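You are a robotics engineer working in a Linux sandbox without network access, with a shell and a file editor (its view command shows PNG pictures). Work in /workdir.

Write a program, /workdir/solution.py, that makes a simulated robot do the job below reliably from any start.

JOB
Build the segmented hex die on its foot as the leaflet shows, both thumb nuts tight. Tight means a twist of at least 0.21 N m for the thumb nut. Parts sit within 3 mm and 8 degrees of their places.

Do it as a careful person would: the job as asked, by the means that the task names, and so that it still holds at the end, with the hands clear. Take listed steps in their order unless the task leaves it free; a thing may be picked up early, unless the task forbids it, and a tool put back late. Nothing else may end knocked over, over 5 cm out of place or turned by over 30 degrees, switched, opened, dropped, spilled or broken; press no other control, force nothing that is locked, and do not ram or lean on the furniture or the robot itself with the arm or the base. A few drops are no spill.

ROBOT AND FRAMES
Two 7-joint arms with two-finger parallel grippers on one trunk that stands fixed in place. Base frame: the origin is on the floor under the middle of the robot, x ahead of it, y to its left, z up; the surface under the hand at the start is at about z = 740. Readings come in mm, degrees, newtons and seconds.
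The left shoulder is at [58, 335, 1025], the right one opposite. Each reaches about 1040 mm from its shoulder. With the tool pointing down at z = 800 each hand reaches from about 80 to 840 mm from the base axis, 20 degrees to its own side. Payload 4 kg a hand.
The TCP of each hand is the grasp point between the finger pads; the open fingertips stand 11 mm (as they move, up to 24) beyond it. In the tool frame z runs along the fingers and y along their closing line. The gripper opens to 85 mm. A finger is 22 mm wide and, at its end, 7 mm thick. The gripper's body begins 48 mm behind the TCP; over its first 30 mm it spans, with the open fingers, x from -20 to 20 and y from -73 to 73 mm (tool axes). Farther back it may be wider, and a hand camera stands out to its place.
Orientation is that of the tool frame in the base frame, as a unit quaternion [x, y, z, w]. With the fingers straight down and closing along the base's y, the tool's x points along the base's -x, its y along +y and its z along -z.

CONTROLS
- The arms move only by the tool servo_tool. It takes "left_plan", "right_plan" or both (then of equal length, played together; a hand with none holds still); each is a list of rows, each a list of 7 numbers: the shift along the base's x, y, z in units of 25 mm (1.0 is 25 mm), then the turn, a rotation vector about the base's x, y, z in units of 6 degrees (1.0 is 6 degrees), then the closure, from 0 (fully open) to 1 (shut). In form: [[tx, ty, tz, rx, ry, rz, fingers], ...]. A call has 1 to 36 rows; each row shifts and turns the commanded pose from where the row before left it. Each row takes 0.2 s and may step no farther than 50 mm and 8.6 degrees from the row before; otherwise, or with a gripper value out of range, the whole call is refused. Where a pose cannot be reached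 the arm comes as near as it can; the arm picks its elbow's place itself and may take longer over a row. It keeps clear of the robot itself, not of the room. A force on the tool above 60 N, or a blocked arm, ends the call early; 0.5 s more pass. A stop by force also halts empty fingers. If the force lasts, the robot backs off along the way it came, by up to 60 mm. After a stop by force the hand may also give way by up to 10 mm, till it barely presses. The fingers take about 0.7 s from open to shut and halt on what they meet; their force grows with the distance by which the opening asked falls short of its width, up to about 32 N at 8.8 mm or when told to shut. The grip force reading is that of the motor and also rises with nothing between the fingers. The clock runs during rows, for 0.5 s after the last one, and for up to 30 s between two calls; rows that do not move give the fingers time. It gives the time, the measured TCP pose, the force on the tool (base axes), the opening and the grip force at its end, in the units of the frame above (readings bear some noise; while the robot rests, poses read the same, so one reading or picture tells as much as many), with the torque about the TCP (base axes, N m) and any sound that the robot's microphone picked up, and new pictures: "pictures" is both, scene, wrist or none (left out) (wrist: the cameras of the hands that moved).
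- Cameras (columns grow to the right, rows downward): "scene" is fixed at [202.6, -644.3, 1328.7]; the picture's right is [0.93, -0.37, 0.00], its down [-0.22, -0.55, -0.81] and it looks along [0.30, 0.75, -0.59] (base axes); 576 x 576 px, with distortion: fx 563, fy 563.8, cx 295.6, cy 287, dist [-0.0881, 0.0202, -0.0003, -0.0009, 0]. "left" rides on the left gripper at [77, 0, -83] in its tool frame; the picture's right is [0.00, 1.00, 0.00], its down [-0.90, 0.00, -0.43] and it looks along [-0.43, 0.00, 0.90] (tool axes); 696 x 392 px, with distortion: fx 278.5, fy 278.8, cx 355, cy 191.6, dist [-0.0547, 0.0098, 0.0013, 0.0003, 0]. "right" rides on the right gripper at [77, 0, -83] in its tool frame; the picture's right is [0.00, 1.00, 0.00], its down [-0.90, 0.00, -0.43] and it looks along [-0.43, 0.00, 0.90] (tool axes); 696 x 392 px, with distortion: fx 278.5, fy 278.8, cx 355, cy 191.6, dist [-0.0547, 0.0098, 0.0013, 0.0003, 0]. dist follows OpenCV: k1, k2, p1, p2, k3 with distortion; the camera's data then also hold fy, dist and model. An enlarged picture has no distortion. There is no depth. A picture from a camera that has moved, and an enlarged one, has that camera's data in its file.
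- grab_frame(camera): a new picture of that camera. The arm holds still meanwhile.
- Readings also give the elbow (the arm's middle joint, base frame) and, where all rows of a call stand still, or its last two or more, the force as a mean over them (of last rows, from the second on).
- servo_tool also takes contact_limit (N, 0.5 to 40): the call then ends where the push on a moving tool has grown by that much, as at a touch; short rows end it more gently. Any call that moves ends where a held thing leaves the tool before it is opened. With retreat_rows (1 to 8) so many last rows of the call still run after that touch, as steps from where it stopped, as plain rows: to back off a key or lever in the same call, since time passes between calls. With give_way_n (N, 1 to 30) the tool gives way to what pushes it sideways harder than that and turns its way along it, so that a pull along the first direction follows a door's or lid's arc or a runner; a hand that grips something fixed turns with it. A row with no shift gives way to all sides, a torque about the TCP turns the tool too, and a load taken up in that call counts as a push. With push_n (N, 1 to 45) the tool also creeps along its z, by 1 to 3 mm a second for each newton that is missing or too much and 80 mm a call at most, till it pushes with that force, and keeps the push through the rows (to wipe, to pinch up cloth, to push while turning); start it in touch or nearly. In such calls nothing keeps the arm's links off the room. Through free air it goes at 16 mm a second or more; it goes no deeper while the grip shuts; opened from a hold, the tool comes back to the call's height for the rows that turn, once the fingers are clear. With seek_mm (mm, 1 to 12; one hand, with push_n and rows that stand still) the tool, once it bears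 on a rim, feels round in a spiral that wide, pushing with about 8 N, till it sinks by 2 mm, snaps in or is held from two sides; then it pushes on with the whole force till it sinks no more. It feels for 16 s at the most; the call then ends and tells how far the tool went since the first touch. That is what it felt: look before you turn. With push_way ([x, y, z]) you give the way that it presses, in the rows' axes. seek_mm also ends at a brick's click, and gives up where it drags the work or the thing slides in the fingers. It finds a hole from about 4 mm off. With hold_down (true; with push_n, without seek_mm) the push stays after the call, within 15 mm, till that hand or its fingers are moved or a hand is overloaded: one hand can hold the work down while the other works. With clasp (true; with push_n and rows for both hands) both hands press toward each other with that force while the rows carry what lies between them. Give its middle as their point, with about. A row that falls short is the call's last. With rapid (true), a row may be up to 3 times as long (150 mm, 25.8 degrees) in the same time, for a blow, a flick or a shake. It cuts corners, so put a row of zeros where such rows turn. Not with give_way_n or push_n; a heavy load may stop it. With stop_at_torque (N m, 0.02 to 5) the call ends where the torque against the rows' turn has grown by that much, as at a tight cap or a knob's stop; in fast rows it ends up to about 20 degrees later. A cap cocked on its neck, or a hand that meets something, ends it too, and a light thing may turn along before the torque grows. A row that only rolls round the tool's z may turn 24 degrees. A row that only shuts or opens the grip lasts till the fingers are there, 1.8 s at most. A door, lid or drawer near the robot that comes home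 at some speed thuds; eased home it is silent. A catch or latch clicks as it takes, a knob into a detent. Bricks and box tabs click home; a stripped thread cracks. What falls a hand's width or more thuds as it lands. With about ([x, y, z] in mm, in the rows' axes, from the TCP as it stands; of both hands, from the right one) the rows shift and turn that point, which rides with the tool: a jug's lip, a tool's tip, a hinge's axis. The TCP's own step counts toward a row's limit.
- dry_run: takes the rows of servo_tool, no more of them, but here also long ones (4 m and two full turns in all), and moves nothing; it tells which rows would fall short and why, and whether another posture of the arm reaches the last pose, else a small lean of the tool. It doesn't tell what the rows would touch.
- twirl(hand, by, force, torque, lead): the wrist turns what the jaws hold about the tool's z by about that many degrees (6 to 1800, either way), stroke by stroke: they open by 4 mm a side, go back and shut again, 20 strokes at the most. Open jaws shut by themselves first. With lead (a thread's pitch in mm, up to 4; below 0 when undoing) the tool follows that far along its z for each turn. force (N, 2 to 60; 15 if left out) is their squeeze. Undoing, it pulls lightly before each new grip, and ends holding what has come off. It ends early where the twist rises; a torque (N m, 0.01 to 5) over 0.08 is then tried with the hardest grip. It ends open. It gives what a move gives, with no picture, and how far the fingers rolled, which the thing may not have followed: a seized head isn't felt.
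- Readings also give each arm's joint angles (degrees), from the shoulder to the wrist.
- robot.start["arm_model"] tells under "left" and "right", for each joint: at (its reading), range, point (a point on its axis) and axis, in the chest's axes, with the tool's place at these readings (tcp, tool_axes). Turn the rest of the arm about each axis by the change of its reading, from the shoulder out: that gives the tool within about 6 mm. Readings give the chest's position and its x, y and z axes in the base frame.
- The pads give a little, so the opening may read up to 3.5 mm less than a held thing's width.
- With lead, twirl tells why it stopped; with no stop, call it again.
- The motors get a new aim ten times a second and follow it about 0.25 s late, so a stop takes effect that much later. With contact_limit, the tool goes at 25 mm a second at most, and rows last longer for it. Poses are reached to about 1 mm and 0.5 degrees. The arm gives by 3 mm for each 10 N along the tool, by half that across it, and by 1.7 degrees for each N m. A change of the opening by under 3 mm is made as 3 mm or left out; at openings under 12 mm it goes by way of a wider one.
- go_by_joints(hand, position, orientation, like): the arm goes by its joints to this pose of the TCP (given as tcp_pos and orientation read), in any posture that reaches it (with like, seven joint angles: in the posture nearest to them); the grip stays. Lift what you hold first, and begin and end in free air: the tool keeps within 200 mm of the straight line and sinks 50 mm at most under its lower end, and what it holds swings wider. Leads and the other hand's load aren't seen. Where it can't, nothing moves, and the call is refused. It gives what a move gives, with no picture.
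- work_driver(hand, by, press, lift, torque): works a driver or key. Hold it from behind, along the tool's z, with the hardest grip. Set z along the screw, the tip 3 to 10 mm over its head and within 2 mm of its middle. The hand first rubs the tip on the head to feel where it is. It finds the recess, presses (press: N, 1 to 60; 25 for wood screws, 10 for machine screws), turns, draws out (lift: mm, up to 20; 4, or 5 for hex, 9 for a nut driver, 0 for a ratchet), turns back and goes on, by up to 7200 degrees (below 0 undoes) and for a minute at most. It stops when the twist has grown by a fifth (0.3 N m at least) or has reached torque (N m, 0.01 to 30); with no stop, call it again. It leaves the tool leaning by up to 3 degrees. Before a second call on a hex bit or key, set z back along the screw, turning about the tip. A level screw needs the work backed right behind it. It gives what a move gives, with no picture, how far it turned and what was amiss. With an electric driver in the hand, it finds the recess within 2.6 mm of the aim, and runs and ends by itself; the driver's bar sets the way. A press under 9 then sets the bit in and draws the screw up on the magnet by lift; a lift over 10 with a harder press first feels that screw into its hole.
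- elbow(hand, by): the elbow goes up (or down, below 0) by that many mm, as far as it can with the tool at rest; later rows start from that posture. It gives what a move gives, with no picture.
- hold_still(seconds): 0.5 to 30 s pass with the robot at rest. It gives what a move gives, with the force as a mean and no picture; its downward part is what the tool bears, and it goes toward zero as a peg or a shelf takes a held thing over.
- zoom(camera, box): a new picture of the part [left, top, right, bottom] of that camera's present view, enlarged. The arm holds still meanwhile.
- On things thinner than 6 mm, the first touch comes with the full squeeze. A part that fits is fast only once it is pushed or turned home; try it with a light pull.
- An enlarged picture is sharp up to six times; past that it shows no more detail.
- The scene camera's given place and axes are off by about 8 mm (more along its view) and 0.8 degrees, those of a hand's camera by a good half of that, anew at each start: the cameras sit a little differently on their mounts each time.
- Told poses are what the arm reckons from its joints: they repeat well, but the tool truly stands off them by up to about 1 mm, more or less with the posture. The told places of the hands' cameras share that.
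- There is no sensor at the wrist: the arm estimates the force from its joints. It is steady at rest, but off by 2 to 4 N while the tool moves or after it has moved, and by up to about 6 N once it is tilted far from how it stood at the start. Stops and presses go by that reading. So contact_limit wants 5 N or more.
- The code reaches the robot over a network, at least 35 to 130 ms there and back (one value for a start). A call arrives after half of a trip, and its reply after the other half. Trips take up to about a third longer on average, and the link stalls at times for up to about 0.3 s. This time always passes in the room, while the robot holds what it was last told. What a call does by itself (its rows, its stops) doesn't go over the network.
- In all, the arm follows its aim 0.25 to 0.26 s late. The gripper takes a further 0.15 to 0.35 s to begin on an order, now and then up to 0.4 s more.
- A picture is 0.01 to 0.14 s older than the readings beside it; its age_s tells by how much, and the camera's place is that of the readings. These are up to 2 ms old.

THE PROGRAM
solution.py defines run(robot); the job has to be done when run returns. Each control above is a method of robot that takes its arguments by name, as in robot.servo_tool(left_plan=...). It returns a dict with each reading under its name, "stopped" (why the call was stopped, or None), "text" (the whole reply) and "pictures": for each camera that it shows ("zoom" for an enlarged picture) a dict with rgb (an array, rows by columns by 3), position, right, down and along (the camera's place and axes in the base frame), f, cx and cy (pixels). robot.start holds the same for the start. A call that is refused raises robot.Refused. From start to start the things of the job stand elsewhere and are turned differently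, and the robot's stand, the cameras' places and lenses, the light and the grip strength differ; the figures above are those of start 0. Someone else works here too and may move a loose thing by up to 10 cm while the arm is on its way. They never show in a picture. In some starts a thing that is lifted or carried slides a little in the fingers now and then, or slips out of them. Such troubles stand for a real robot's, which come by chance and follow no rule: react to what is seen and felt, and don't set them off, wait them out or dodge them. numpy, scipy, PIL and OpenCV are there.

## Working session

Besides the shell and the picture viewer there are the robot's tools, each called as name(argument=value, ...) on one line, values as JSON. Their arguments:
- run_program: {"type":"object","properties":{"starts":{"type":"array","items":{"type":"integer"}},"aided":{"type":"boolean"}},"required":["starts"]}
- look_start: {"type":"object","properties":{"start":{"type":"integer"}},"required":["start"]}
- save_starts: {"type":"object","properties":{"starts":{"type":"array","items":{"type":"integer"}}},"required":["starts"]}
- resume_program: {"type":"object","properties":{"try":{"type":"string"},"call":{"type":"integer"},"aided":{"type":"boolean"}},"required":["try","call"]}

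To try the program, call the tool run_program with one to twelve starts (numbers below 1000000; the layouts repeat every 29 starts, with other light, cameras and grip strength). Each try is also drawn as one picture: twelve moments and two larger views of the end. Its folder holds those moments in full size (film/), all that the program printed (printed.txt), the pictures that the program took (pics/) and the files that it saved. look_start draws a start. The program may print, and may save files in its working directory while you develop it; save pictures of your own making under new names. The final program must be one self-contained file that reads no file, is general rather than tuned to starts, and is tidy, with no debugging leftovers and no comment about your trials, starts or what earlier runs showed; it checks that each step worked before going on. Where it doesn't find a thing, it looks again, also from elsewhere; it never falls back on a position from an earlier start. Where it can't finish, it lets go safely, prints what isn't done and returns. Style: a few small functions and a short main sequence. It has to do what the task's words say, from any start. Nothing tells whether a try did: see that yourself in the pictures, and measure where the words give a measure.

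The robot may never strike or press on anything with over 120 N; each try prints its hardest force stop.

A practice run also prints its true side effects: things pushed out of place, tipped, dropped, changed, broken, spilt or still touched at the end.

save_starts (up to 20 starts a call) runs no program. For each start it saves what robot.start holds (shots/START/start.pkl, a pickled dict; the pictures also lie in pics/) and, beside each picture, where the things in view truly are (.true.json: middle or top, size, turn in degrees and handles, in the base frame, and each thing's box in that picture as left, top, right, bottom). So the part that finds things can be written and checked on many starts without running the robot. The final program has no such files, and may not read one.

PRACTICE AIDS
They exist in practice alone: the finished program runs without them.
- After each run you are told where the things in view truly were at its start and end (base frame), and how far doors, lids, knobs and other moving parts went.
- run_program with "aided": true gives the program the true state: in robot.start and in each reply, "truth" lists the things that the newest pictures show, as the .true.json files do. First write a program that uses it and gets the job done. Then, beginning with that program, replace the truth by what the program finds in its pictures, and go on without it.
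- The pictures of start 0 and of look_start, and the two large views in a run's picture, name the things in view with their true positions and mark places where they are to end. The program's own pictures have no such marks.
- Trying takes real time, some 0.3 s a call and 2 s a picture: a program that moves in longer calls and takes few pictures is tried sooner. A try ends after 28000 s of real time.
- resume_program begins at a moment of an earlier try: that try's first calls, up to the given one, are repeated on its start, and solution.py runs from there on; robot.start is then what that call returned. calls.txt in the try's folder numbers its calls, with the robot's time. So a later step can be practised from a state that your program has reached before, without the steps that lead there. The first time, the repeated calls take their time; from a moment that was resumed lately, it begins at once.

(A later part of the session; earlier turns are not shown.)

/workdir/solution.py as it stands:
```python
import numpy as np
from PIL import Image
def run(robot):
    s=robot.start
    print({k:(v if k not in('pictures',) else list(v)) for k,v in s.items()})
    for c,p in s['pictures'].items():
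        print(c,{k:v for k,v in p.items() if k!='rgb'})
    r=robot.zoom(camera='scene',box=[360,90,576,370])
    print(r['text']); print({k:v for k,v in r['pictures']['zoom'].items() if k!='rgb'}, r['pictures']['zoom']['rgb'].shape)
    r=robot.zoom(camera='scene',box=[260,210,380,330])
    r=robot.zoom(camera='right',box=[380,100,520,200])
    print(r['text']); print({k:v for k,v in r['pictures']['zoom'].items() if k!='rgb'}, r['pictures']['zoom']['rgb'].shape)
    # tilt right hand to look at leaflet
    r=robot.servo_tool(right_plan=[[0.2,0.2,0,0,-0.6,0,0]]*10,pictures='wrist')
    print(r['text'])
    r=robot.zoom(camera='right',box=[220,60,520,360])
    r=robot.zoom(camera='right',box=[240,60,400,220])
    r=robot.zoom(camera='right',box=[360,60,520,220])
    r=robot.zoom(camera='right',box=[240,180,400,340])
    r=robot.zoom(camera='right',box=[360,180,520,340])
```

View /workdir/tmp/leaf.png

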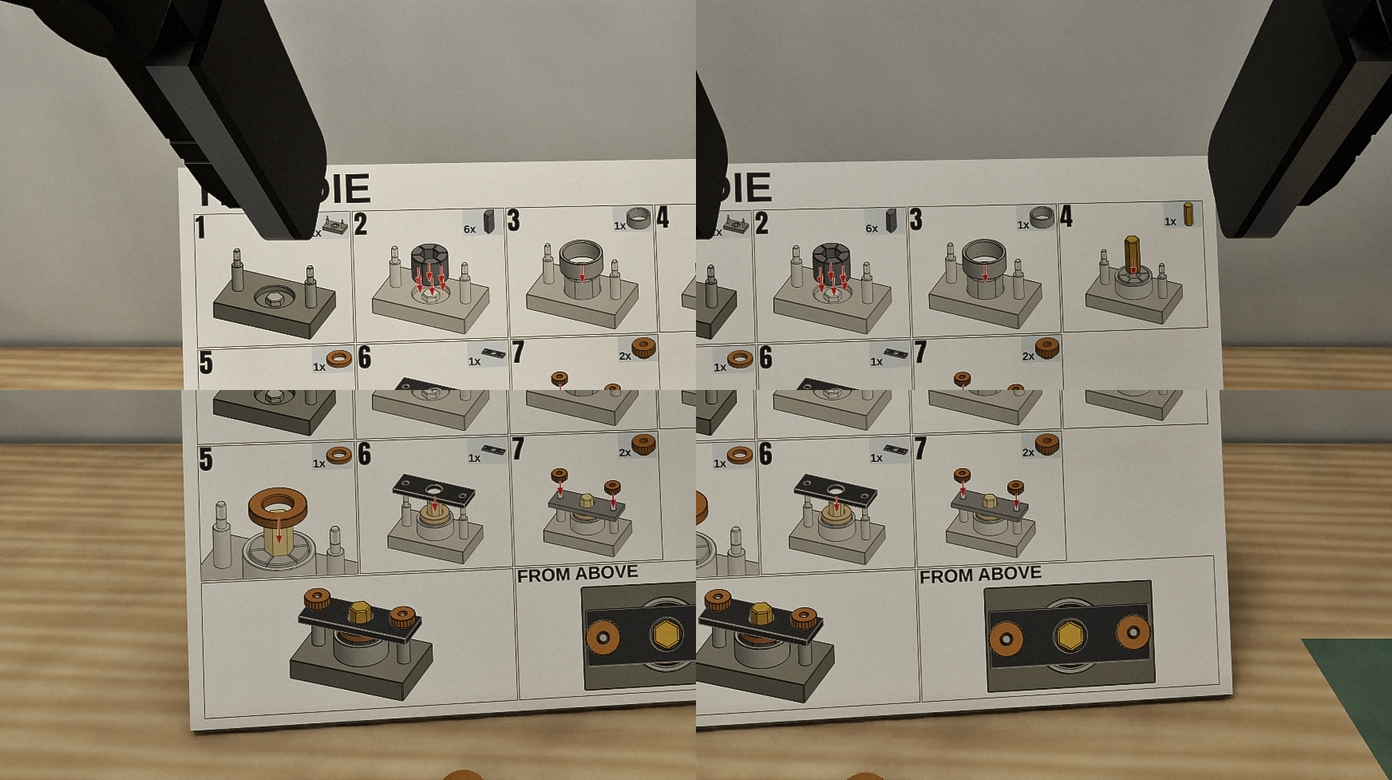

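View /workdir/tmp/m0.png

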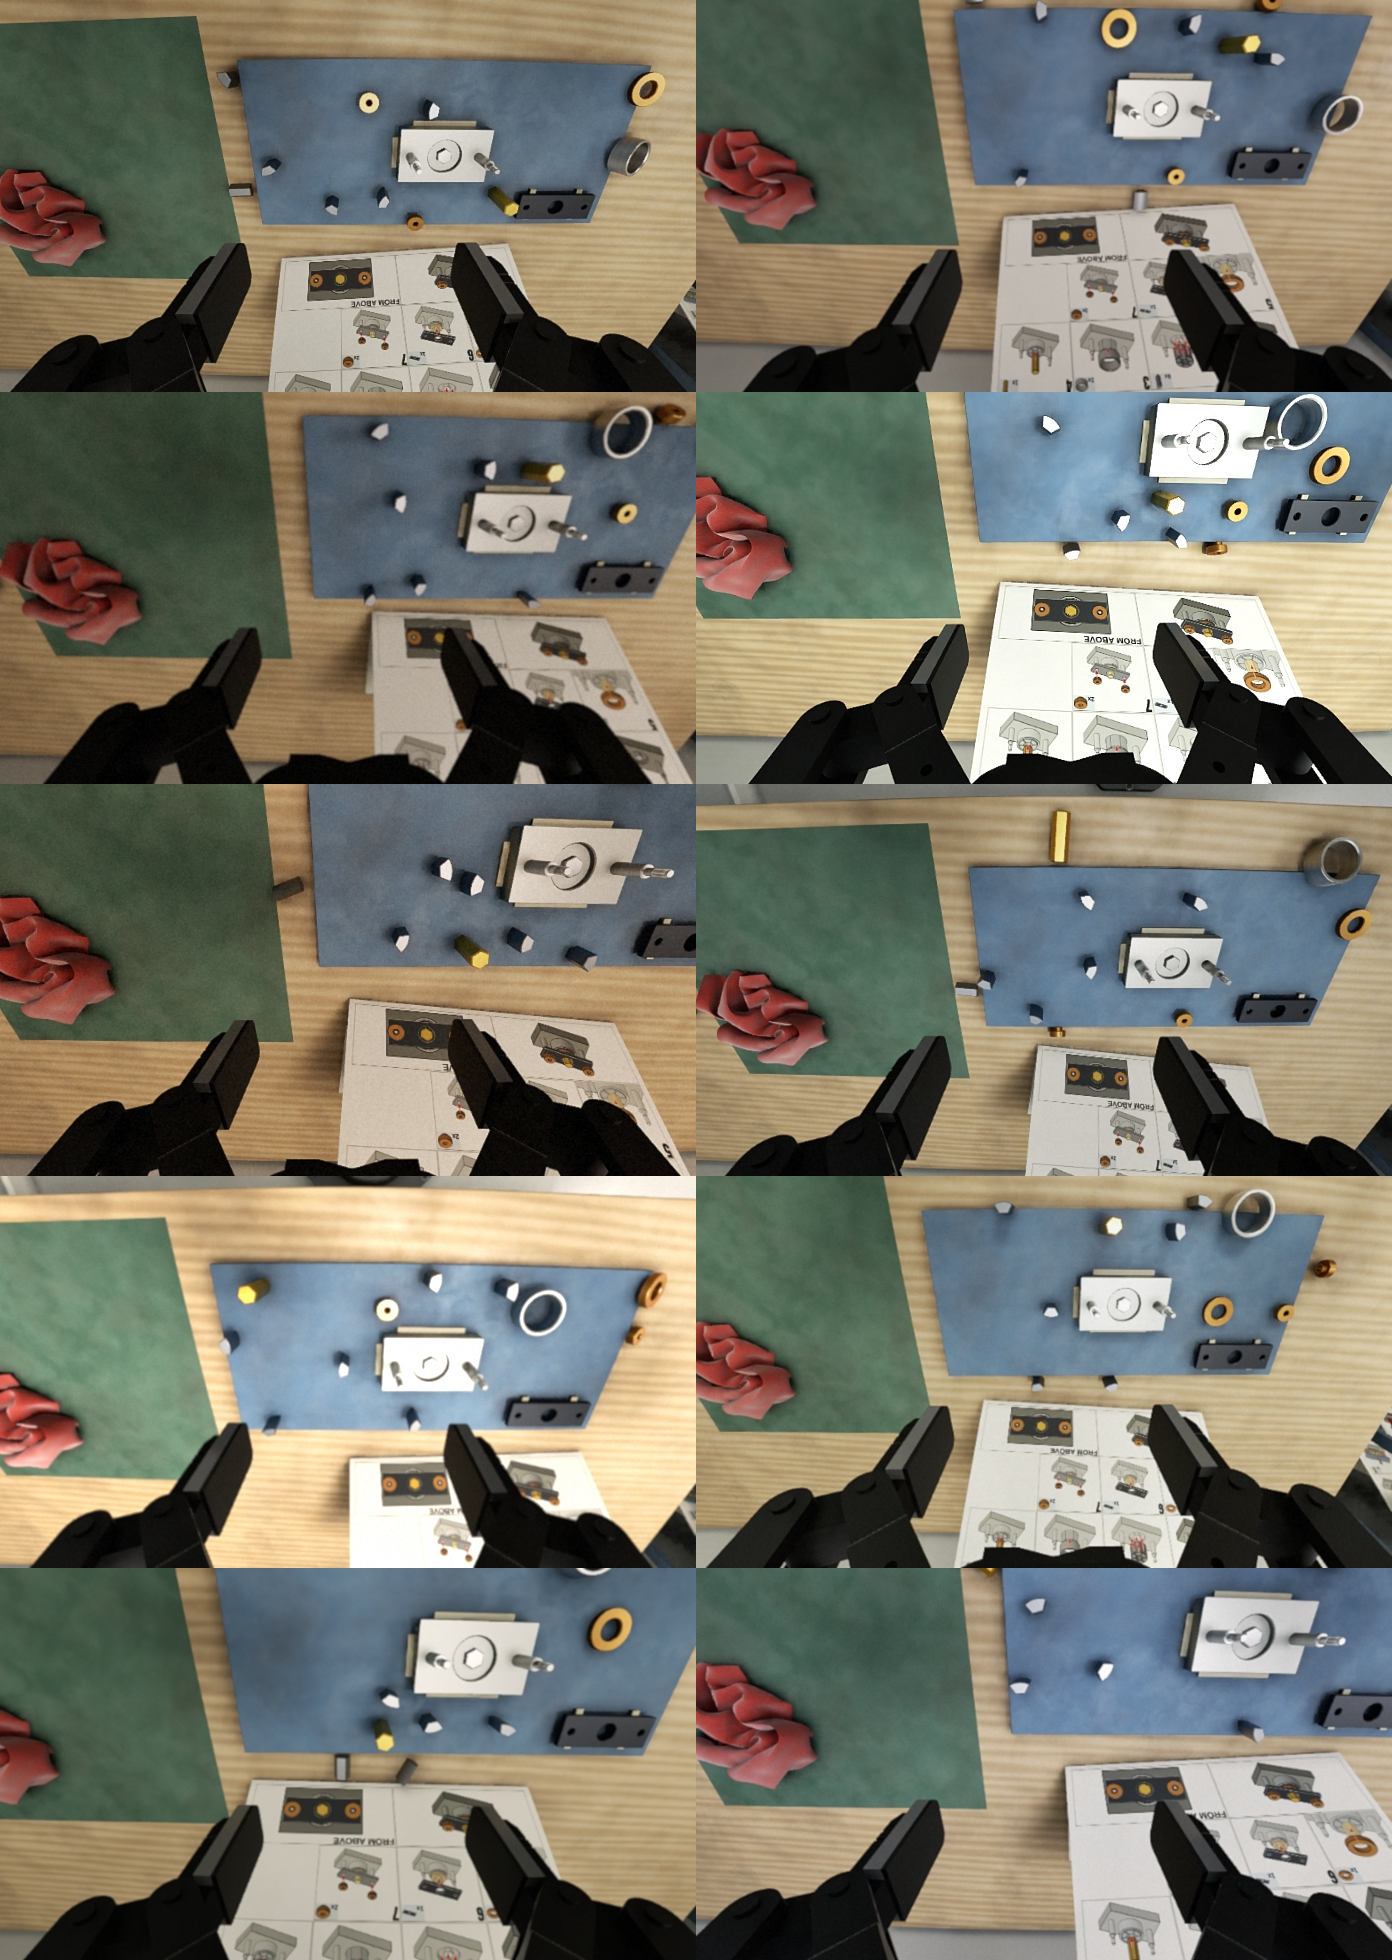

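```bash
cd /workdir
cat > tmp/base0.py <<'EOF'
import numpy as np, pickle
from scipy.spatial.transform import Rotation as Rot
DOWN=np.array([[-1.,0,0],[0,1,0],[0,0,-1]])
def rz(d): return Rot.from_euler('z',d,degrees=True).as_matrix()
def ry(d): return Rot.from_euler('y',d,degrees=True).as_matrix()
def rx(d): return Rot.from_euler('x',d,degrees=True).as_matrix()
class Arm:
    def __init__(s,robot,hand):
        s.robot,s.hand=robot,hand; s.take(robot.start); s.cp,s.cR=s.p.copy(),s.R.copy(); s.grip=0
    def take(s,r):
        s.r=r; s.p=np.array(r[s.hand+'_tcp_pos']); s.R=Rot.from_quat(r[s.hand+'_orientation']).as_matrix()
        s.gap=r[s.hand+'_finger_gap']; s.F=np.array(r[s.hand+'_contact_force'])
    def go(s,p=None,R=None,grip=None,step=40,turn=8,still=0,**kw):
        p=s.cp if p is None else np.array(p,float); R=s.cR if R is None else R
        if grip is not None: s.grip=grip
        d=p-s.cp; w=Rot.from_matrix(R@s.cR.T).as_rotvec(degrees=True)
        n=max(1,int(np.ceil(max(np.linalg.norm(d)/step,np.linalg.norm(w)/turn))))
        rows=[[*(d/n/25),*(w/n/6),s.grip]]*n+[[0]*6+[s.grip]]*still
        rows=[[float(x) for x in r] for r in rows]
        for i in range(0,len(rows),36):
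            r=s.robot.servo_tool(**{s.hand+'_plan':rows[i:i+36]},**kw); s.take(r)
            if r['stopped']: break
        s.cp,s.cR=p,R
        if r['stopped']: s.cp,s.cR=s.p.copy(),s.R.copy()
        print('go',s.hand,p.round(1),'->',s.p,'angerr',np.degrees(Rot.from_matrix(s.R@R.T).magnitude()).round(2),'gap',s.gap,'F',s.F,r['stopped'],r[s.hand+'_joint angles'],r['clock'])
        return r
    def look(s,tgt,dist,yaw,tilt,span,tag):
        R=rz(yaw)@ry(-tilt)@DOWN
        cam=np.array([77,0,-83.]); al=np.array([-0.431,0,0.9023])
        p=np.array(tgt)-R@(cam+al*dist)
        s.go(p,R,still=2)
        return s.snap(tgt,span,tag)
    def snap(s,tgt,span,tag):
        c0=s.robot.start['pictures'][s.hand]
        q=s.R.T@(np.array(tgt)-s.p)-np.array([77,0,-83.])
        al=np.array([-0.431,0,0.9023]); dn=np.array([-0.9023,0,-0.431])
        z=q@al; u=c0['cx']+c0['f']*q[1]/z; v=c0['cy']+c0['f']*(q@dn)/z; h=c0['f']*span/2/z
        r=s.robot.zoom(camera=s.hand,box=[int(u-h*1.7),int(v-h),int(u+h*1.7),int(v+h)])
        z=r['pictures']['zoom']; z['tp']=s.p; z['tR']=s.R; z['tag']=tag; z['hand']=s.hand
        LOG.append(z); pickle.dump(LOG,open('log.pkl','wb'))
        print(tag,list(r.keys()),r['text'])
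        return z
LOG=[]
EOF
cat tmp/base0.py > solution.py; cat >> solution.py <<'EOF'
def run(robot):
    R=Arm(robot,'right'); L=Arm(robot,'left')
    L.go([400,450,1081])
    F=[505,60,785]
    R.look(F,260,0,0,110,'foot')
    R.look(F,260,0,-25,110,'foot')
    R.look(F,260,45,10,110,'foot')
    R.look(F,260,90,0,110,'foot')
    R.look(F,220,90,-25,110,'foot')
    R.look(F,260,-45,10,110,'foot')
    R.look(F,220,-70,0,110,'foot')
    R.look([505,60,772],200,0,-25,56,'pocket')
    R.look([505,60,772],200,0,10,56,'pocket')
    R.look([505,13,815],200,0,25,56,'stud')
    R.look([522,-196,775],170,0,-25,45,'seg')
    R.look([522,-196,775],170,0,20,50,'seg')
    R.look([572,-258,747],170,0,-25,50,'segl')
    R.look([572,-258,747],170,0,20,50,'segl')
    R.look([572,-258,747],170,60,20,50,'segl')
    R.look([431,-51,760],170,0,-25,45,'nut')
    R.look([431,-51,760],170,0,20,45,'nut')
    R.go([450,-250,1050],DOWN)
    L.look([573,158,790],220,0,-25,50,'bar')
    L.look([573,158,785],220,0,20,80,'bar')
    L.look([593,260,765],220,0,-25,80,'plate')
    L.look([593,260,765],220,0,10,80,'plate')
    L.look([506,358,765],200,0,-25,80,'ring')
    L.look([506,358,765],200,0,15,80,'ring')
    L.look([407,349,756],180,0,-25,60,'washer')
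    L.look([407,349,756],180,0,15,60,'washer')
EOF
```

```text
(no output)
```

run_program(starts=[0], aided=true)

```text
start 0: the program crashed; ended at 16 s after 13 calls; force stops 0; side effects: none; picture: runs/003_start0/film.png
truly, at the start (base frame, mm): carbide segment middle [522.0, -196.0, 770.0], turned 18.0 degrees; carbide segment middle [586.0, -105.0, 770.0], turned -34.0 degrees; carbide segment middle [574.0, -26.0, 770.0], turned -117.0 degrees; carbide segment middle [439.0, 34.0, 770.0], turned -95.0 degrees; carbide segment middle [398.0, -241.0, 758.0], turned -60.0 degrees; carbide segment middle [572.0, -258.0, 747.0], turned 2.0 degrees; stress ring middle [506.0, 358.0, 763.0], turned 152.0 degrees; hexagon setting bar middle [573.0, 158.0, 782.0], turned -147.0 degrees; face washer middle [407.0, 349.0, 756.0], turned 4.0 degrees; clamp plate middle [593.0, 260.0, 764.0], turned -90.0 degrees; thumb nut middle [431.0, -51.0, 760.0], turned 53.0 degrees; thumb nut middle [624.0, 30.0, 760.0], turned 46.0 degrees; die foot middle [505.0, 60.0, 794.0], turned -90.0 degrees; hex die board middle [505.0, 60.0, 750.0], turned -90.0 degrees; hex die leaflet middle [793.0, 10.0, 873.0], turned -86.0 degrees
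truly, at the end (base frame, mm): carbide segment middle [522.0, -196.0, 770.0], turned 18.0 degrees; carbide segment middle [586.0, -105.0, 770.0], turned -34.0 degrees; carbide segment middle [574.0, -26.0, 770.0], turned -117.0 degrees; carbide segment middle [439.0, 34.0, 770.0], turned -95.0 degrees; carbide segment middle [398.0, -241.0, 758.0], turned -60.0 degrees; carbide segment middle [572.0, -258.0, 747.0], turned 2.0 degrees; stress ring middle [506.0, 358.0, 763.0], turned 152.0 degrees; hexagon setting bar middle [573.0, 158.0, 782.0], turned -147.0 degrees; face washer middle [407.0, 349.0, 756.0], turned 4.0 degrees; clamp plate middle [593.0, 260.0, 764.0], turned -90.0 degrees; thumb nut middle [431.0, -51.0, 760.0], turned 53.0 degrees; thumb nut middle [624.0, 30.0, 760.0], turned 46.0 degrees; die foot middle [505.0, 60.0, 794.0], turned -90.0 degrees; hex die board middle [505.0, 60.0, 750.0], turned -90.0 degrees; hex die leaflet middle [793.0, 10.0, 873.0], turned -86.0 degrees
0.41 gap 85.3 F [ 0.  -1.8 -2.3] None [-76.0, 22.1, -79.0, 91.1, 21.6, 84.6, 175.6] 1.9
go right [469.9  60.  936.6] -> [470.2  60.3 936. ] angerr 0.11 gap 85.3 F [ 1.2 -0.7  0.9] None [32.8, 41.7, -21.0, 68.7, 14.5, 72.1, 126.7] 3.8
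foot ['stopped', 'text', '3.27 times; it has an f, cx and cy of its own', 'truth', 'pictures'] 3.27 times; it has an f, cx and cy of its own
go right [537.3  60.  937.2] -> [530.1  59.4 937.4] angerr 2.75 gap 85.3 F [ 0.1 -1.1 -1.1] None [31.9, 70.9, -22.8, 9.5, 7.3, 118.0, 139.4] 5.6
foot ['stopped', 'text', '3.27 times; it has an f, cx and cy of its own', 'truth', 'pictures'] 3.27 times; it has an f, cx and cy of its own
go right [462.   17.  928.2] -> [454.5  16.5 928.7] angerr 3.09 gap 85.3 F [ 2.1 -1.6  0.5] None [19.2, 31.0, -32.4, 94.7, 22.4, 47.1, 165.6] 8.4
foot ['stopped', 'text', '3.30 times; it has an f, cx and cy of its own', 'truth', 'pictures'] 3.30 times; it has an f, cx and cy of its own
go right [505.   24.9 936.6] -> [490.4  23.  935.1] angerr 8.8 gap 85.3 F [-0.3 -0.4  0.4] None [10.3, 82.8, -118.7, 75.4, 91.0, 115.1, 175.3] 11.0
foot ['stopped', 'text', '3.24 times; it has an f, cx and cy of its own', 'truth', 'pictures'] 3.24 times; it has an f, cx and cy of its own
go right [505.   92.7 897.2] -> [488.3  30.2 930.1] angerr 27.45 gap 85.3 F [-0.1  0.4 -0.8] None [13.3, 82.9, -118.0, 72.5, 92.7, 117.5, 175.4] 11.8
foot ['stopped', 'text', '3.16 times; it has an f, cx and cy of its own', 'truth', 'pictures'] 3.16 times; it has an f, cx and cy of its own
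go right [462.  103.  928.2] -> [445.4  41.9 960.5] angerr 27.38 gap 85.3 F [ 2.  -0.2  0.9] None [38.1, 53.1, -54.3, 70.6, 66.3, 103.2, 36.3] 16.4
Traceback (most recent call last):
  File "solution.py", line 53, in run
    R.look(F,260,-45,10,110,'foot')
    ~~~~~~^^^^^^^^^^^^^^^^^^^^^^^^^
  File "solution.py", line 32, in look
    return s.snap(tgt,span,tag)
           ~~~~~~^^^^^^^^^^^^^^
  File "solution.py", line 38, in snap
    r=s.robot.zoom(camera=s.hand,box=[int(u-h*1.7),int(v-h),int(u+h*1.7),int(v+h)])
Refused: -27 is not a number from 0 to 392
```

```bash
cd /workdir && cat runs/003_start0/calls.txt | cut -c1-260; ls runs/003_start0 runs/003_start0/pics; python3 - <<'EOF'
import pickle,numpy as np
np.set_printoptions(precision=2,suppress=True,linewidth=200)
for s in range(20):
    d=pickle.load(open(f'shots/{s}/start.pkl','rb'))
    p=d['pictures']
    print(s,d['chest position'],d['right_tcp_pos'],d['right_orientation'],d['left_tcp_pos'],p['right']['f'],p['right']['cx'],p['right']['cy'],p['left']['f'],p['scene']['position'],p['scene']['along'])
from scipy.spatial.transform import Rotation as Rot
for s in range(8):
    d=pickle.load(open(f'shots/{s}/start.pkl','rb'))
    for h in ('left','right'):
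        R=Rot.from_quat(d[h+'_orientation']).as_matrix(); c=d['pictures'][h]
        print(s,h,R.T@(c['position']-d[h+'_tcp_pos']),R.T@c['along'],R.T@c['right'],c['rgb'].shape,c['dist'])
m=d['arm_model']['right']; P=np.array(m['point']);print(P,np.linalg.norm(np.diff(P,axis=0),axis=1),m['tcp'],m['range'])
EOF
```

```text
1 1.9 s servo_tool
2 3.8 s servo_tool
3 3.9 s zoom
4 5.6 s servo_tool
5 5.7 s zoom
6 8.4 s servo_tool
7 8.5 s zoom
8 11.0 s servo_tool
9 11.0 s zoom
10 11.8 s servo_tool
11 11.8 s zoom
12 16.4 s servo_tool
runs/003_start0:
calls.txt
film
film.png
log.pkl
pics
printed.txt
solution.py

runs/003_start0/pics:
000_left.json
000_left.png
000_right.json
000_right.png
000_scene.json
000_scene.png
003_zoom.json
003_zoom.png
006_zoom.json
006_zoom.png
008_zoom.json
008_zoom.png
011_zoom.json
011_zoom.png
013_zoom.json
013_zoom.png
0 [0.0, 0.1, 1025.0] [453.6, -72.8, 1079.7] [-0.001, 1.0, 0.0, 0.0] [477.7, 260.3, 1081.3] 278.5 355.0 191.6 278.5 [ 202.6 -644.3 1328.7] [ 0.3   0.75 -0.59]
1 [-0.1, 0.0, 1024.7] [417.0, -191.7, 1106.1] [0.0, 1.0, 0.0, 0.0] [410.2, 207.6, 1087.6] 278.5 355.0 191.6 278.5 [  14.3   53.  1728.9] [ 0.38 -0.11 -0.92]
2 [0.1, -0.0, 1024.8] [498.1, -217.0, 1055.0] [0.0, 1.0, 0.0, 0.001] [476.6, 261.0, 1056.3] 278.5 355.0 191.6 278.5 [ 155.5  -14.5 1699.9] [ 0.29  0.02 -0.96]
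3 [0.0, 0.2, 1024.7] [495.8, -223.6, 1046.5] [0.0, 1.0, 0.001, 0.001] [482.5, 249.7, 1007.3] 278.5 355.0 191.6 278.5 [  29.8  346.2 2030.7] [ 0.27 -0.34 -0.9 ]
4 [0.0, 0.1, 1024.6] [512.0, -182.8, 1005.2] [0.002, 1.0, 0.001, 0.0] [475.9, 262.8, 1100.7] 278.5 355.0 191.6 278.5 [  59.8   -3.7 1689.5] [ 0.38  0.03 -0.93]
5 [-0.1, -0.0, 1024.8] [473.1, -267.6, 1069.3] [0.0, 1.0, 0.0, 0.0] [502.4, 207.7, 1054.2] 278.5 355.0 191.6 278.5 [ 321.2    5.1 1750.3] [ 0.13 -0.05 -0.99]
6 [-0.0, 0.0, 1024.9] [372.5, -47.9, 1034.5] [0.0, 1.0, -0.001, -0.001] [546.4, 412.0, 1024.1] 278.5 355.0 191.6 278.5 [ -23.4   23.8 2030.7] [ 0.34  0.02 -0.94]
7 [-0.2, 0.1, 1025.0] [433.2, -152.7, 1101.9] [-0.001, 1.0, -0.001, 0.001] [485.9, 242.4, 1061.4] 278.5 355.0 191.6 278.5 [ 265.5   82.3 1759.6] [ 0.13 -0.05 -0.99]
8 [0.1, 0.3, 1025.0] [496.3, -220.8, 1025.2] [-0.001, 1.0, 0.0, 0.001] [440.1, 135.1, 1097.2] 278.5 355.0 191.6 278.5 [ 103.4   75.5 1729.7] [ 0.28 -0.11 -0.95]
9 [0.0, -0.1, 1024.9] [469.4, -274.0, 1039.0] [0.0, 1.0, 0.0, 0.0] [444.5, 117.8, 1048.0] 278.5 355.0 191.6 278.5 [  76.6 -109.3 1704. ] [ 0.3   0.06 -0.95]
10 [0.0, 0.0, 1024.6] [483.6, -401.0, 1063.3] [-0.001, 1.0, 0.0, 0.001] [454.1, 71.2, 1070.4] 278.5 355.0 191.6 278.5 [  67.5  -47.9 1690.4] [ 0.35 -0.07 -0.93]
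11 [-0.2, -0.0, 1024.7] [438.0, -138.9, 1105.9] [-0.001, 1.0, 0.001, 0.001] [427.6, 335.9, 1103.0] 278.5 355.0 191.6 278.5 [ 288.9  252.3 1767.7] [ 0.23 -0.08 -0.97]
12 [-0.0, 0.0, 1024.7] [429.9, -164.5, 1099.0] [0.0, 1.0, 0.001, 0.0] [504.7, 201.7, 1021.1] 278.5 355.0 191.6 278.5 [  94.7   31.8 1733. ] [ 0.31 -0.05 -0.95]
13 [0.1, 0.2, 1024.8] [460.4, -287.8, 1052.0] [-0.001, 1.0, 0.0, 0.0] [422.4, 181.9, 1073.7] 278.5 355.0 191.6 278.5 [  82.5 -128.4 1722.5] [ 0.38  0.05 -0.93]
14 [0.1, 0.0, 1024.9] [374.3, -38.6, 1087.3] [0.0, 1.0, 0.0, 0.0] [438.8, 534.6, 1066.3] 278.5 355.0 191.6 278.5 [   1.3  766.2 1573.6] [ 0.37 -0.63 -0.69]
15 [-0.2, 0.1, 1024.7] [488.8, -392.8, 1058.7] [0.0, 1.0, 0.0, 0.0] [539.2, 64.9, 1093.3] 278.5 355.0 191.6 278.5 [ -29.2  298.7 1483.5] [ 0.47 -0.55 -0.69]
16 [0.1, -0.1, 1024.7] [485.3, -244.2, 1057.3] [0.0, 1.0, 0.0, 0.001] [512.1, 181.8, 1044.8] 278.5 355.0 191.6 278.5 [ -62.8   53.3 2031.8] [ 0.37 -0.07 -0.93]
17 [-0.1, -0.1, 1024.8] [408.5, -211.0, 1102.1] [-0.001, 1.0, 0.0, 0.0] [444.0, 120.5, 1094.4] 278.5 355.0 191.6 278.5 [ 179.   805.1 1542.7] [ 0.28 -0.75 -0.59]
18 [0.0, 0.2, 1024.8] [523.2, -145.6, 1007.8] [-0.001, 1.0, 0.001, 0.0] [466.0, 280.1, 1079.3] 278.5 355.0 191.6 278.5 [ 205.6   38.3 1704.5] [ 0.26  0.03 -0.97]
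19 [0.0, -0.1, 1024.8] [509.5, -186.9, 1037.5] [-0.001, 1.0, -0.001, -0.001] [504.8, 201.7, 1020.1] 278.5 355.0 191.6 278.5 [ -62.7  368.7 1526.9] [ 0.54 -0.49 -0.68]
0 left [ 77.7    0.21 -83.6 ] [-0.43  0.    0.9 ] [0. 1. 0.] (392, 696, 3) [-0.05  0.01  0.    0.    0.  ]
0 right [ 78.     0.36 -82.8 ] [-0.43  0.    0.9 ] [0. 1. 0.] (392, 696, 3) [-0.05  0.01  0.    0.    0.  ]
1 left [ 77.17  -0.47 -83.45] [-0.43  0.    0.9 ] [ 0.  1. -0.] (392, 696, 3) [-0.05  0.01  0.    0.    0.  ]
1 right [ 77.7  -0.6 -82.7] [-0.43  0.    0.9 ] [ 0.  1. -0.] (392, 696, 3) [-0.05  0.01  0.    0.    0.  ]
2 left [ 76.27  -0.23 -83.45] [-0.43  0.    0.9 ] [0. 1. 0.] (392, 696, 3) [-0.05  0.01  0.    0.    0.  ]
2 right [ 73.94  -0.5  -79.35] [-0.43  0.    0.9 ] [ 0.  1. -0.] (392, 696, 3) [-0.05  0.01  0.    0.    0.  ]
3 left [ 76.4   -0.13 -83.7 ] [-0.43  0.    0.9 ] [0. 1. 0.] (392, 696, 3) [-0.05  0.01  0.    0.    0.  ]
3 right [ 75.63  -0.43 -83.05] [-0.43 -0.    0.9 ] [0. 1. 0.] (392, 696, 3) [-0.05  0.01  0.    0.    0.  ]
4 left [ 76.9   -0.28 -83.7 ] [-0.43 -0.    0.9 ] [-0.  1.  0.] (392, 696, 3) [-0.05  0.01  0.    0.    0.  ]
4 right [ 76.3   -0.94 -83.2 ] [-0.43  0.    0.9 ] [ 0.  1. -0.] (392, 696, 3) [-0.05  0.01  0.    0.    0.  ]
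5 left [ 76.9    0.72 -83.5 ] [-0.43 -0.    0.9 ] [0. 1. 0.] (392, 696, 3) [-0.05  0.01  0.    0.    0.  ]
5 right [ 76.8   0.7 -83. ] [-0.43 -0.    0.9 ] [0. 1. 0.] (392, 696, 3) [-0.05  0.01  0.    0.    0.  ]
6 left [ 76.9   0.3 -83.6] [-0.43  0.    0.9 ] [ 0.  1. -0.] (392, 696, 3) [-0.05  0.01  0.    0.    0.  ]
6 right [ 76.47   1.03 -82.85] [-0.43  0.    0.9 ] [-0.  1. -0.] (392, 696, 3) [-0.05  0.01  0.    0.    0.  ]
7 left [ 76.4  -0.2 -83.6] [-0.43 -0.    0.9 ] [-0.  1.  0.] (392, 696, 3) [-0.05  0.01  0.    0.    0.  ]
7 right [ 76.84  -0.91 -82.85] [-0.43 -0.    0.9 ] [-0.  1. -0.] (392, 696, 3) [-0.05  0.01  0.    0.    0.  ]
[[  60.  -330.  -128.4]
 [  60.2 -335.4    0. ]
 [ 119.8 -339.8  201.8]
 [ 175.8 -332.6  404.6]
 [ 345.2 -211.5  393. ]
 [ 432.9 -152.5  386.7]
 [ 433.1 -152.6  219.2]] [128.51 210.46 210.51 208.56 105.89 167.5 ] [433.3, -152.8, 77.2] [[-175.0, 175.0], [-126.0, 126.0], [-175.0, 175.0], [2.0, 145.0], [-175.0, 175.0], [-117.0, 117.0], [-175.0, 175.0]]
```

View /workdir/runs/003_start0/film.png

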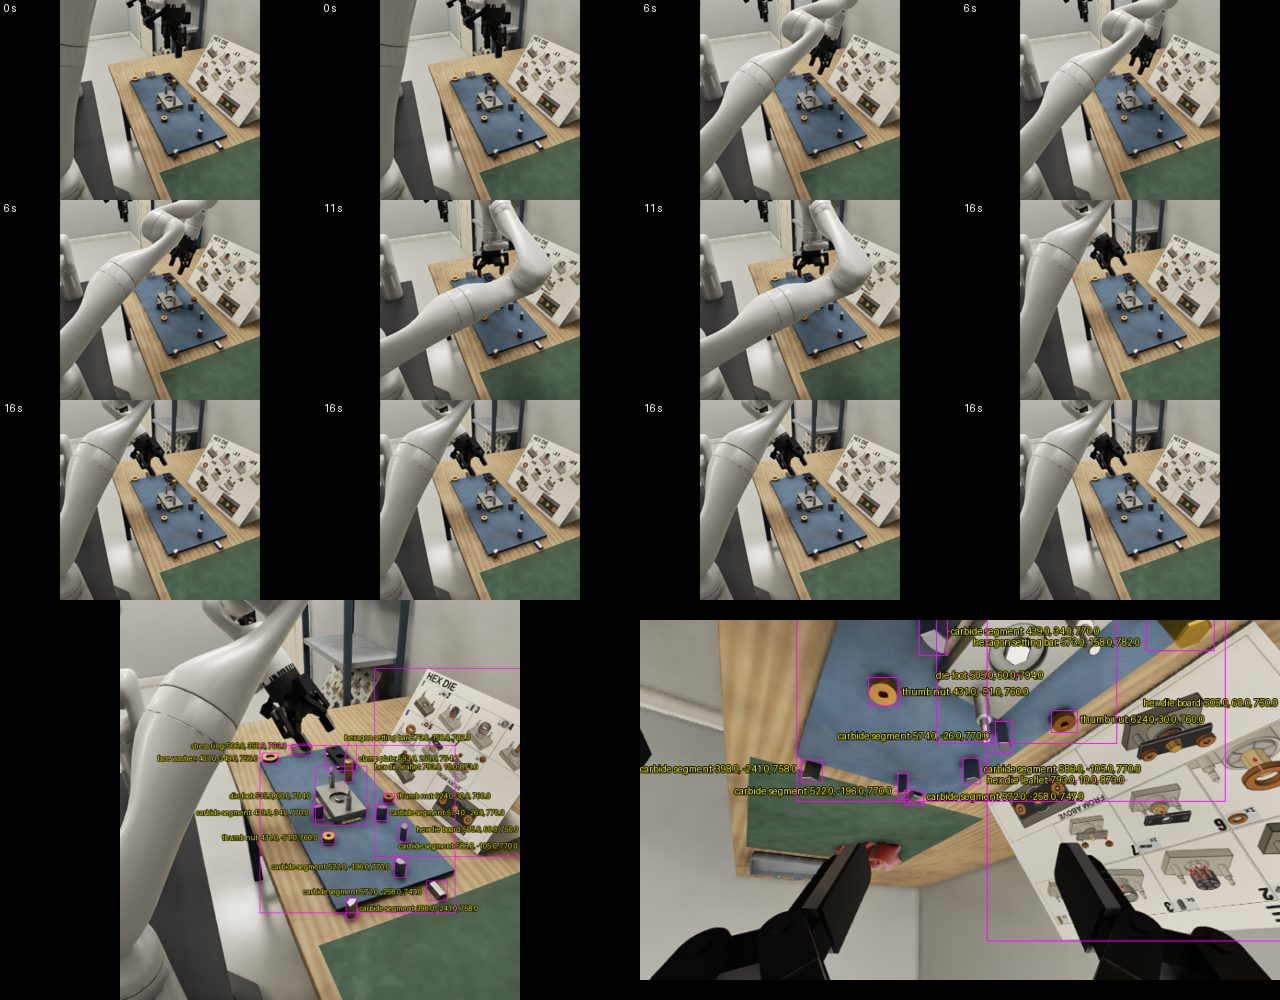

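```bash
cd /workdir && cat > tmp/kin0.py <<'EOF'
import numpy as np
from scipy.spatial.transform import Rotation as Rot
class Kin:
    def __init__(s,start,hand):
        m=start['arm_model'][hand]; s.at=np.array(m['at']); s.rng=np.array(m['range'])
        s.P=np.array(m['point'])+start['chest position']; s.A=np.array(m['axis']); s.A/=np.linalg.norm(s.A,axis=1)[:,None]
        s.tcp=np.array(m['tcp'])+start['chest position']; s.R=np.array(m['tool_axes']).T
    def fk(s,q):
        R=np.eye(3); t=np.zeros(3); P=[];A=[]
        for p,a,d in zip(s.P,s.A,np.radians(np.array(q)-s.at)):
            P.append(R@p+t);A.append(R@a)
            Q=Rot.from_rotvec(a*d).as_matrix(); t=t+R@(p-Q@p); R=R@Q
        return R@s.tcp+t,R@s.R,np.array(P),np.array(A)
EOF
python3 - <<'EOF'
import pickle,numpy as np,sys
sys.path.insert(0,'tmp')
from kin0 import *
np.set_printoptions(precision=3,suppress=True,linewidth=200)
for s in range(20):
    d=pickle.load(open(f'shots/{s}/start.pkl','rb'))
    out=[]
    for h in ('left','right'):
        R=Rot.from_quat(d[h+'_orientation']).as_matrix(); c=d['pictures'][h]
        C=R.T@np.array([c['right'],c['down'],c['along']]).T
        N=np.array([[0,1,0],[-0.9023,0,-0.431],[-0.431,0,0.9023]]).T
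        out+=[R.T@(c['position']-d[h+'_tcp_pos']),Rot.from_matrix(N.T@C).as_rotvec(degrees=True)]
    print(s,*out)
d=pickle.load(open(f'shots/0/start.pkl','rb'))
for h in ('left','right'):
    k=Kin(d,h); p,R,P,A=k.fk(np.zeros(7)); print(p,R,P,A,sep='\n')
k=Kin(d,'right')
for q in ([32.8, 41.7, -21.0, 68.7, 14.5, 72.1, 126.7],[10.3, 82.8, -118.7, 75.4, 91.0, 115.1, 175.3],[38.1, 53.1, -54.3, 70.6, 66.3, 103.2, 36.3]): print(k.fk(q)[0])
EOF
```

```text
0 [ 77.7     0.211 -83.6  ] [-0.016  0.014 -0.039] [ 77.999   0.356 -82.8  ] [-0.     0.002 -0.002]
1 [ 77.167  -0.467 -83.445] [0.031 0.11  0.006] [ 77.7  -0.6 -82.7] [ 0.11   0.073 -0.044]
2 [ 76.267  -0.233 -83.448] [ 0.026  0.021 -0.043] [ 73.941  -0.5   -79.348] [ 0.109  0.105 -0.028]
3 [ 76.4    -0.133 -83.7  ] [-0.028  0.017 -0.061] [ 75.634  -0.434 -83.052] [ 0.002 -0.01  -0.025]
4 [ 76.901  -0.279 -83.701] [-0.069 -0.01   0.017] [ 76.297  -0.939 -83.202] [ 0.008  0.08  -0.008]
5 [ 76.899   0.721 -83.499] [ 0.095 -0.124 -0.096] [ 76.8   0.7 -83. ] [ 0.097 -0.079 -0.106]
6 [ 76.9   0.3 -83.6] [-0.013  0.052  0.024] [ 76.466   1.034 -82.849] [0.011 0.082 0.087]
7 [ 76.4  -0.2 -83.6] [ 0.082 -0.093  0.048] [ 76.836  -0.912 -82.852] [ 0.092 -0.028  0.074]
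8 [ 77.233   0.155 -83.455] [0.166 0.047 0.023] [ 77.934   0.156 -83.156] [0.166 0.061 0.066]
9 [ 77.2   0.4 -83.5] [ 0.077  0.058 -0.056] [ 79.2   0.9 -82.1] [ 0.046  0.086 -0.035]
10 [ 76.8   0.5 -83.4] [ 0.084  0.036 -0.052] [ 76.833   0.954 -82.854] [ 0.089 -0.028 -0.081]
11 [ 77.6     0.055 -83.9  ] [0.172 0.084 0.062] [ 77.833   0.522 -83.155] [0.199 0.069 0.071]
12 [ 76.533  -0.047 -83.753] [0.045 0.011 0.024] [ 75.6    -0.034 -83.1  ] [ 0.046 -0.021 -0.015]
13 [ 76.902  -0.746 -83.6  ] [ 0.008 -0.038  0.121] [ 77.003  -1.446 -82.8  ] [ 0.028 -0.082  0.075]
14 [ 76.332  -0.032 -83.853] [ 0.045 -0.08  -0.056] [ 75.6   0.1 -82.6] [-0.059 -0.023 -0.017]
15 [ 76.336   0.494 -83.553] [ 0.13   0.091 -0.053] [ 76.4   1.2 -82.6] [ 0.059  0.022 -0.073]
16 [ 76.1   0.5 -81.8] [ 0.072  0.142 -0.012] [ 77.135   1.3   -82.754] [ 0.135  0.066 -0.055]
17 [ 77.168  -0.279 -83.547] [-0.112 -0.072  0.003] [ 76.803  -1.446 -82.9  ] [-0.118 -0.015  0.057]
18 [ 76.602  -0.747 -83.5  ] [ 0.077 -0.137  0.144] [ 76.602  -1.081 -82.802] [ 0.046 -0.084  0.124]
19 [ 77.033   0.2   -83.454] [ 0.086 -0.024 -0.012] [ 77.264   0.788 -82.947] [ 0.001 -0.016  0.037]
[  60.038  328.805 2069.554]
[[-1.  0.  0.]
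 [-0. -1. -0.]
 [ 0. -0.  1.]]
[[  60.     330.1    896.6  ]
 [  60.038  335.476 1025.   ]
 [  60.007  341.892 1235.35 ]
 [  60.048  335.531 1445.714]
 [  59.984  329.099 1654.126]
 [  60.06   328.928 1760.054]
 [  60.07   328.781 1927.454]]
[[ 0.  0. -1.]
 [-0.  1.  0.]
 [-0. -0.  1.]
 [-0.  1. -0.]
 [ 0.  0.  1.]
 [-0.  1.  0.]
 [ 0. -0.  1.]]
[  59.922 -328.59  2069.554]
[[-1. -0. -0.]
 [ 0. -1. -0.]
 [-0. -0.  1.]]
[[  60.    -329.9    896.6  ]
 [  60.019 -335.308 1025.   ]
 [  59.97  -341.673 1235.344]
 [  60.015 -335.319 1445.774]
 [  59.97  -328.912 1654.2  ]
 [  60.043 -328.738 1760.054]
 [  59.942 -328.61  1927.454]]
[[ 0.  0.  1.]
 [ 0.  1.  0.]
 [-0.  0. -1.]
 [ 0.  1.  0.]
 [ 0.  0. -1.]
 [ 0.  1.  0.]
 [ 0.  0. -1.]]
[470.701  60.12  936.071]
[490.253  23.778 935.107]
[445.744  41.281 960.564]
```

```bash
cd /workdir && python3 - <<'EOF'
s=open('tmp/base0.py').read()
a=s.index('    def look(');b=s.index('    def snap(')
s=s[:a]+'''    def look(s,tgt,dist,yaw,ax,ay,span,tag,tilt=0):
        R=rz(yaw)@ry(-tilt)@DOWN
        cam=np.array([77,0,-83.]); al=np.array([-np.tan(np.radians(ax)),np.tan(np.radians(ay)),1]); al/=np.linalg.norm(al)
        p=np.array(tgt)-R@(cam+al*dist)
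        s.go(p,R,still=2)
        return s.snap(tgt,span,tag)
'''+s[b:]
s=s.replace("box=[int(u-h*1.7),int(v-h),int(u+h*1.7),int(v+h)]","box=[max(0,int(u-h*1.7)),max(0,int(v-h)),min(696,int(u+h*1.7)),min(392,int(v+h))]")
s=s.replace("print(tag,list(r.keys()),r['text'])","print(tag,r['text'], (s.R.T@(z['position']-s.p)).round(2))")
open('tmp/base0.py','w').write(s)
EOF
cat tmp/base0.py > solution.py; cat >> solution.py <<'EOF'
def run(robot):
    R=Arm(robot,'right'); L=Arm(robot,'left')
    L.go([400,450,1081])
    F=[505,60,785]
    R.look(F,260,0,25,0,110,'foot')
    R.look(F,260,0,5,0,110,'foot')
    R.look(F,260,0,20,30,110,'foot')
    R.look(F,260,-45,20,-30,110,'foot')
    R.look(F,240,-90,35,0,110,'foot')
    R.look(F,240,-135,25,0,110,'foot')
    R.look(F,240,-180,10,0,110,'foot')
    R.look([505,60,772],200,-180,0,0,56,'pocket')
    R.look([505,60,772],200,-180,35,0,56,'pocket')
    R.look([505,13,815],200,-180,30,0,56,'stud',tilt=-15)
    R.look([505,13,815],200,-90,30,0,56,'stud',tilt=25)
    R.look([522,-196,775],170,0,0,0,45,'seg')
    R.look([522,-196,775],170,0,35,0,50,'seg',tilt=20)
    R.look([572,-258,747],170,0,0,0,50,'segl')
    R.look([572,-258,747],170,0,35,0,50,'segl',tilt=10)
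    R.look([572,-258,747],170,-90,35,0,50,'segl',tilt=10)
    R.look([431,-51,760],170,-90,0,0,45,'nut')
    R.look([431,-51,760],170,-90,35,0,45,'nut',tilt=20)
    R.go([450,-250,1050],DOWN)
    L.look([573,158,790],220,0,0,0,50,'bar')
    L.look([573,158,785],220,0,35,0,80,'bar',tilt=15)
    L.look([593,260,765],220,0,0,0,80,'plate')
    L.look([593,260,765],220,0,35,0,80,'plate',tilt=15)
    L.look([506,358,765],200,0,0,0,80,'ring')
    L.look([506,358,765],200,0,35,0,80,'ring',tilt=15)
    L.look([407,349,756],180,0,0,0,60,'washer')
    L.look([407,349,756],180,0,35,0,60,'washer',tilt=15)
EOF
```

```text
(no output)
```

run_program(starts=[0])

```text
start 0: the program ran to its end; ended at 63 s after 54 calls; force stops 0; side effects: none; picture: runs/004_start0/film.png
truly, at the start (base frame, mm): carbide segment middle [522.0, -196.0, 770.0], turned 18.0 degrees; carbide segment middle [586.0, -105.0, 770.0], turned -34.0 degrees; carbide segment middle [574.0, -26.0, 770.0], turned -117.0 degrees; carbide segment middle [439.0, 34.0, 770.0], turned -95.0 degrees; carbide segment middle [398.0, -241.0, 758.0], turned -60.0 degrees; carbide segment middle [572.0, -258.0, 747.0], turned 2.0 degrees; stress ring middle [506.0, 358.0, 763.0], turned 152.0 degrees; hexagon setting bar middle [573.0, 158.0, 782.0], turned -147.0 degrees; face washer middle [407.0, 349.0, 756.0], turned 4.0 degrees; clamp plate middle [593.0, 260.0, 764.0], turned -90.0 degrees; thumb nut middle [431.0, -51.0, 760.0], turned 53.0 degrees; thumb nut middle [624.0, 30.0, 760.0], turned 46.0 degrees; die foot middle [505.0, 60.0, 794.0], turned -90.0 degrees; hex die board middle [505.0, 60.0, 750.0], turned -90.0 degrees; hex die leaflet middle [793.0, 10.0, 873.0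], turned -86.0 degrees
truly, at the end (base frame, mm): carbide segment middle [522.0, -196.0, 770.0], turned 18.0 degrees; carbide segment middle [586.0, -105.0, 770.0], turned -34.0 degrees; carbide segment middle [574.0, -26.0, 770.0], turned -117.0 degrees; carbide segment middle [439.0, 34.0, 770.0], turned -95.0 degrees; carbide segment middle [398.0, -241.0, 758.0], turned -60.0 degrees; carbide segment middle [572.0, -258.0, 747.0], turned 2.0 degrees; stress ring middle [506.0, 358.0, 763.0], turned 152.0 degrees; hexagon setting bar middle [573.0, 158.0, 782.0], turned -147.0 degrees; face washer middle [407.0, 349.0, 756.0], turned 4.0 degrees; clamp plate middle [593.0, 260.0, 764.0], turned -90.0 degrees; thumb nut middle [431.0, -51.0, 760.0], turned 53.0 degrees; thumb nut middle [624.0, 30.0, 760.0], turned 46.0 degrees; die foot middle [505.0, 60.0, 794.0], turned -90.0 degrees; hex die board middle [505.0, 60.0, 750.0], turned -90.0 degrees
.8, 45.7, -4.1, 87.8, 16.4, 50.4, 63.7] 38.1
segl 4.56 times; it has an f, cx and cy of its own [ 77.49  -1.36 -82.78]
go right [ 431. -128.  847.] -> [ 427.2 -135.1  846.4] angerr 1.49 gap 85.3 F [ 1.5 -1.4  0.4] None [19.4, 30.1, -11.9, 108.9, 9.1, 41.6, 54.9] 40.1
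nut 4.38 times; it has an f, cx and cy of its own [ 76.86  -0.97 -82.91]
go right [431.  -12.5 805.8] -> [426.8 -19.6 805.3] angerr 1.31 gap 85.3 F [1.9 0.  0.8] None [46.6, 49.0, -3.7, 81.8, 17.5, 65.8, 32.5] 41.9
nut 4.96 times; it has an f, cx and cy of its own [ 77.3   -1.15 -83.1 ]
go right [ 450. -250. 1050.] -> [ 446.9 -256.3 1048.7] angerr 1.16 gap 85.3 F [-0.6 -0.1 -0.6] None [-36.0, 25.3, -68.8, 90.7, 23.8, 80.3, 146.3] 45.7
go left [650. 158. 927.] -> [649.9 158.2 927.4] angerr 0.34 gap 85.3 F [-0.2 -0.1 -1.3] None [-3.4, 57.0, -55.0, 55.0, 43.6, 85.3, 140.8] 48.8
bar 5.31 times; it has an f, cx and cy of its own [ 7.73e+01  6.00e-02 -8.36e+01]
go left [500.3 158.  866.2] -> [499.9 158.8 866.2] angerr 0.24 gap 85.3 F [-1.1  0.2 -1. ] None [-10.2, 38.5, -53.2, 110.2, 57.9, 46.3, 105.0] 50.8
bar 3.79 times; it has an f, cx and cy of its own [ 7.735e+01  5.000e-02 -8.407e+01]
go left [670. 260. 902.] -> [670.4 260.4 902.4] angerr 0.26 gap 85.3 F [-1.1 -0.1 -1.3] None [-13.7, 58.4, -54.7, 57.7, 44.7, 82.3, 149.8] 53.0
plate 3.27 times; it has an f, cx and cy of its own [ 7.76e+01  6.00e-02 -8.35e+01]
go left [520.3 260.  846.2] -> [520.4 260.4 846.2] angerr 0.17 gap 85.3 F [-0.3 -0.9 -1.5] None [-24.8, 39.6, -52.2, 113.8, 61.3, 40.2, 114.8] 55.0
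plate 3.74 times; it has an f, cx and cy of its own [ 77.63   0.32 -83.64]
go left [583. 358. 882.] -> [583.3 358.2 882.3] angerr 0.23 gap 85.3 F [ 0.8  0.2 -2.2] None [-33.8, 53.0, -61.4, 82.6, 47.3, 72.6, 147.8] 56.8
ring 3.08 times; it has an f, cx and cy of its own [ 77.64   0.   -83.69]
go left [448.6 358.  833.3] -> [448.8 358.1 833.7] angerr 0.31 gap 85.3 F [ 1.   0.5 -2.5] None [-46.0, 37.0, -57.4, 127.9, 69.7, 33.2, 117.2] 58.7
ring 3.41 times; it has an f, cx and cy of its own [ 77.19   0.36 -83.21]
go left [484. 349. 853.] -> [484.7 348.9 853.6] angerr 0.26 gap 85.3 F [-0.4 -0.5 -0.4] None [-40.1, 45.4, -60.5, 105.4, 46.8, 58.2, 139.6] 60.2
washer 3.59 times; it has an f, cx and cy of its own [ 77.73   0.31 -83.46]
go left [365.  349.  811.5] -> [365.4 349.2 811.3] angerr 0.06 gap 85.3 F [ 0.5  0.4 -2.1] None [-37.2, 28.4, -42.3, 144.1, 95.1, 18.5, 88.3] 62.5
washer 4.11 times; it has an f, cx and cy of its own [ 77.12   0.1  -83.61]
```

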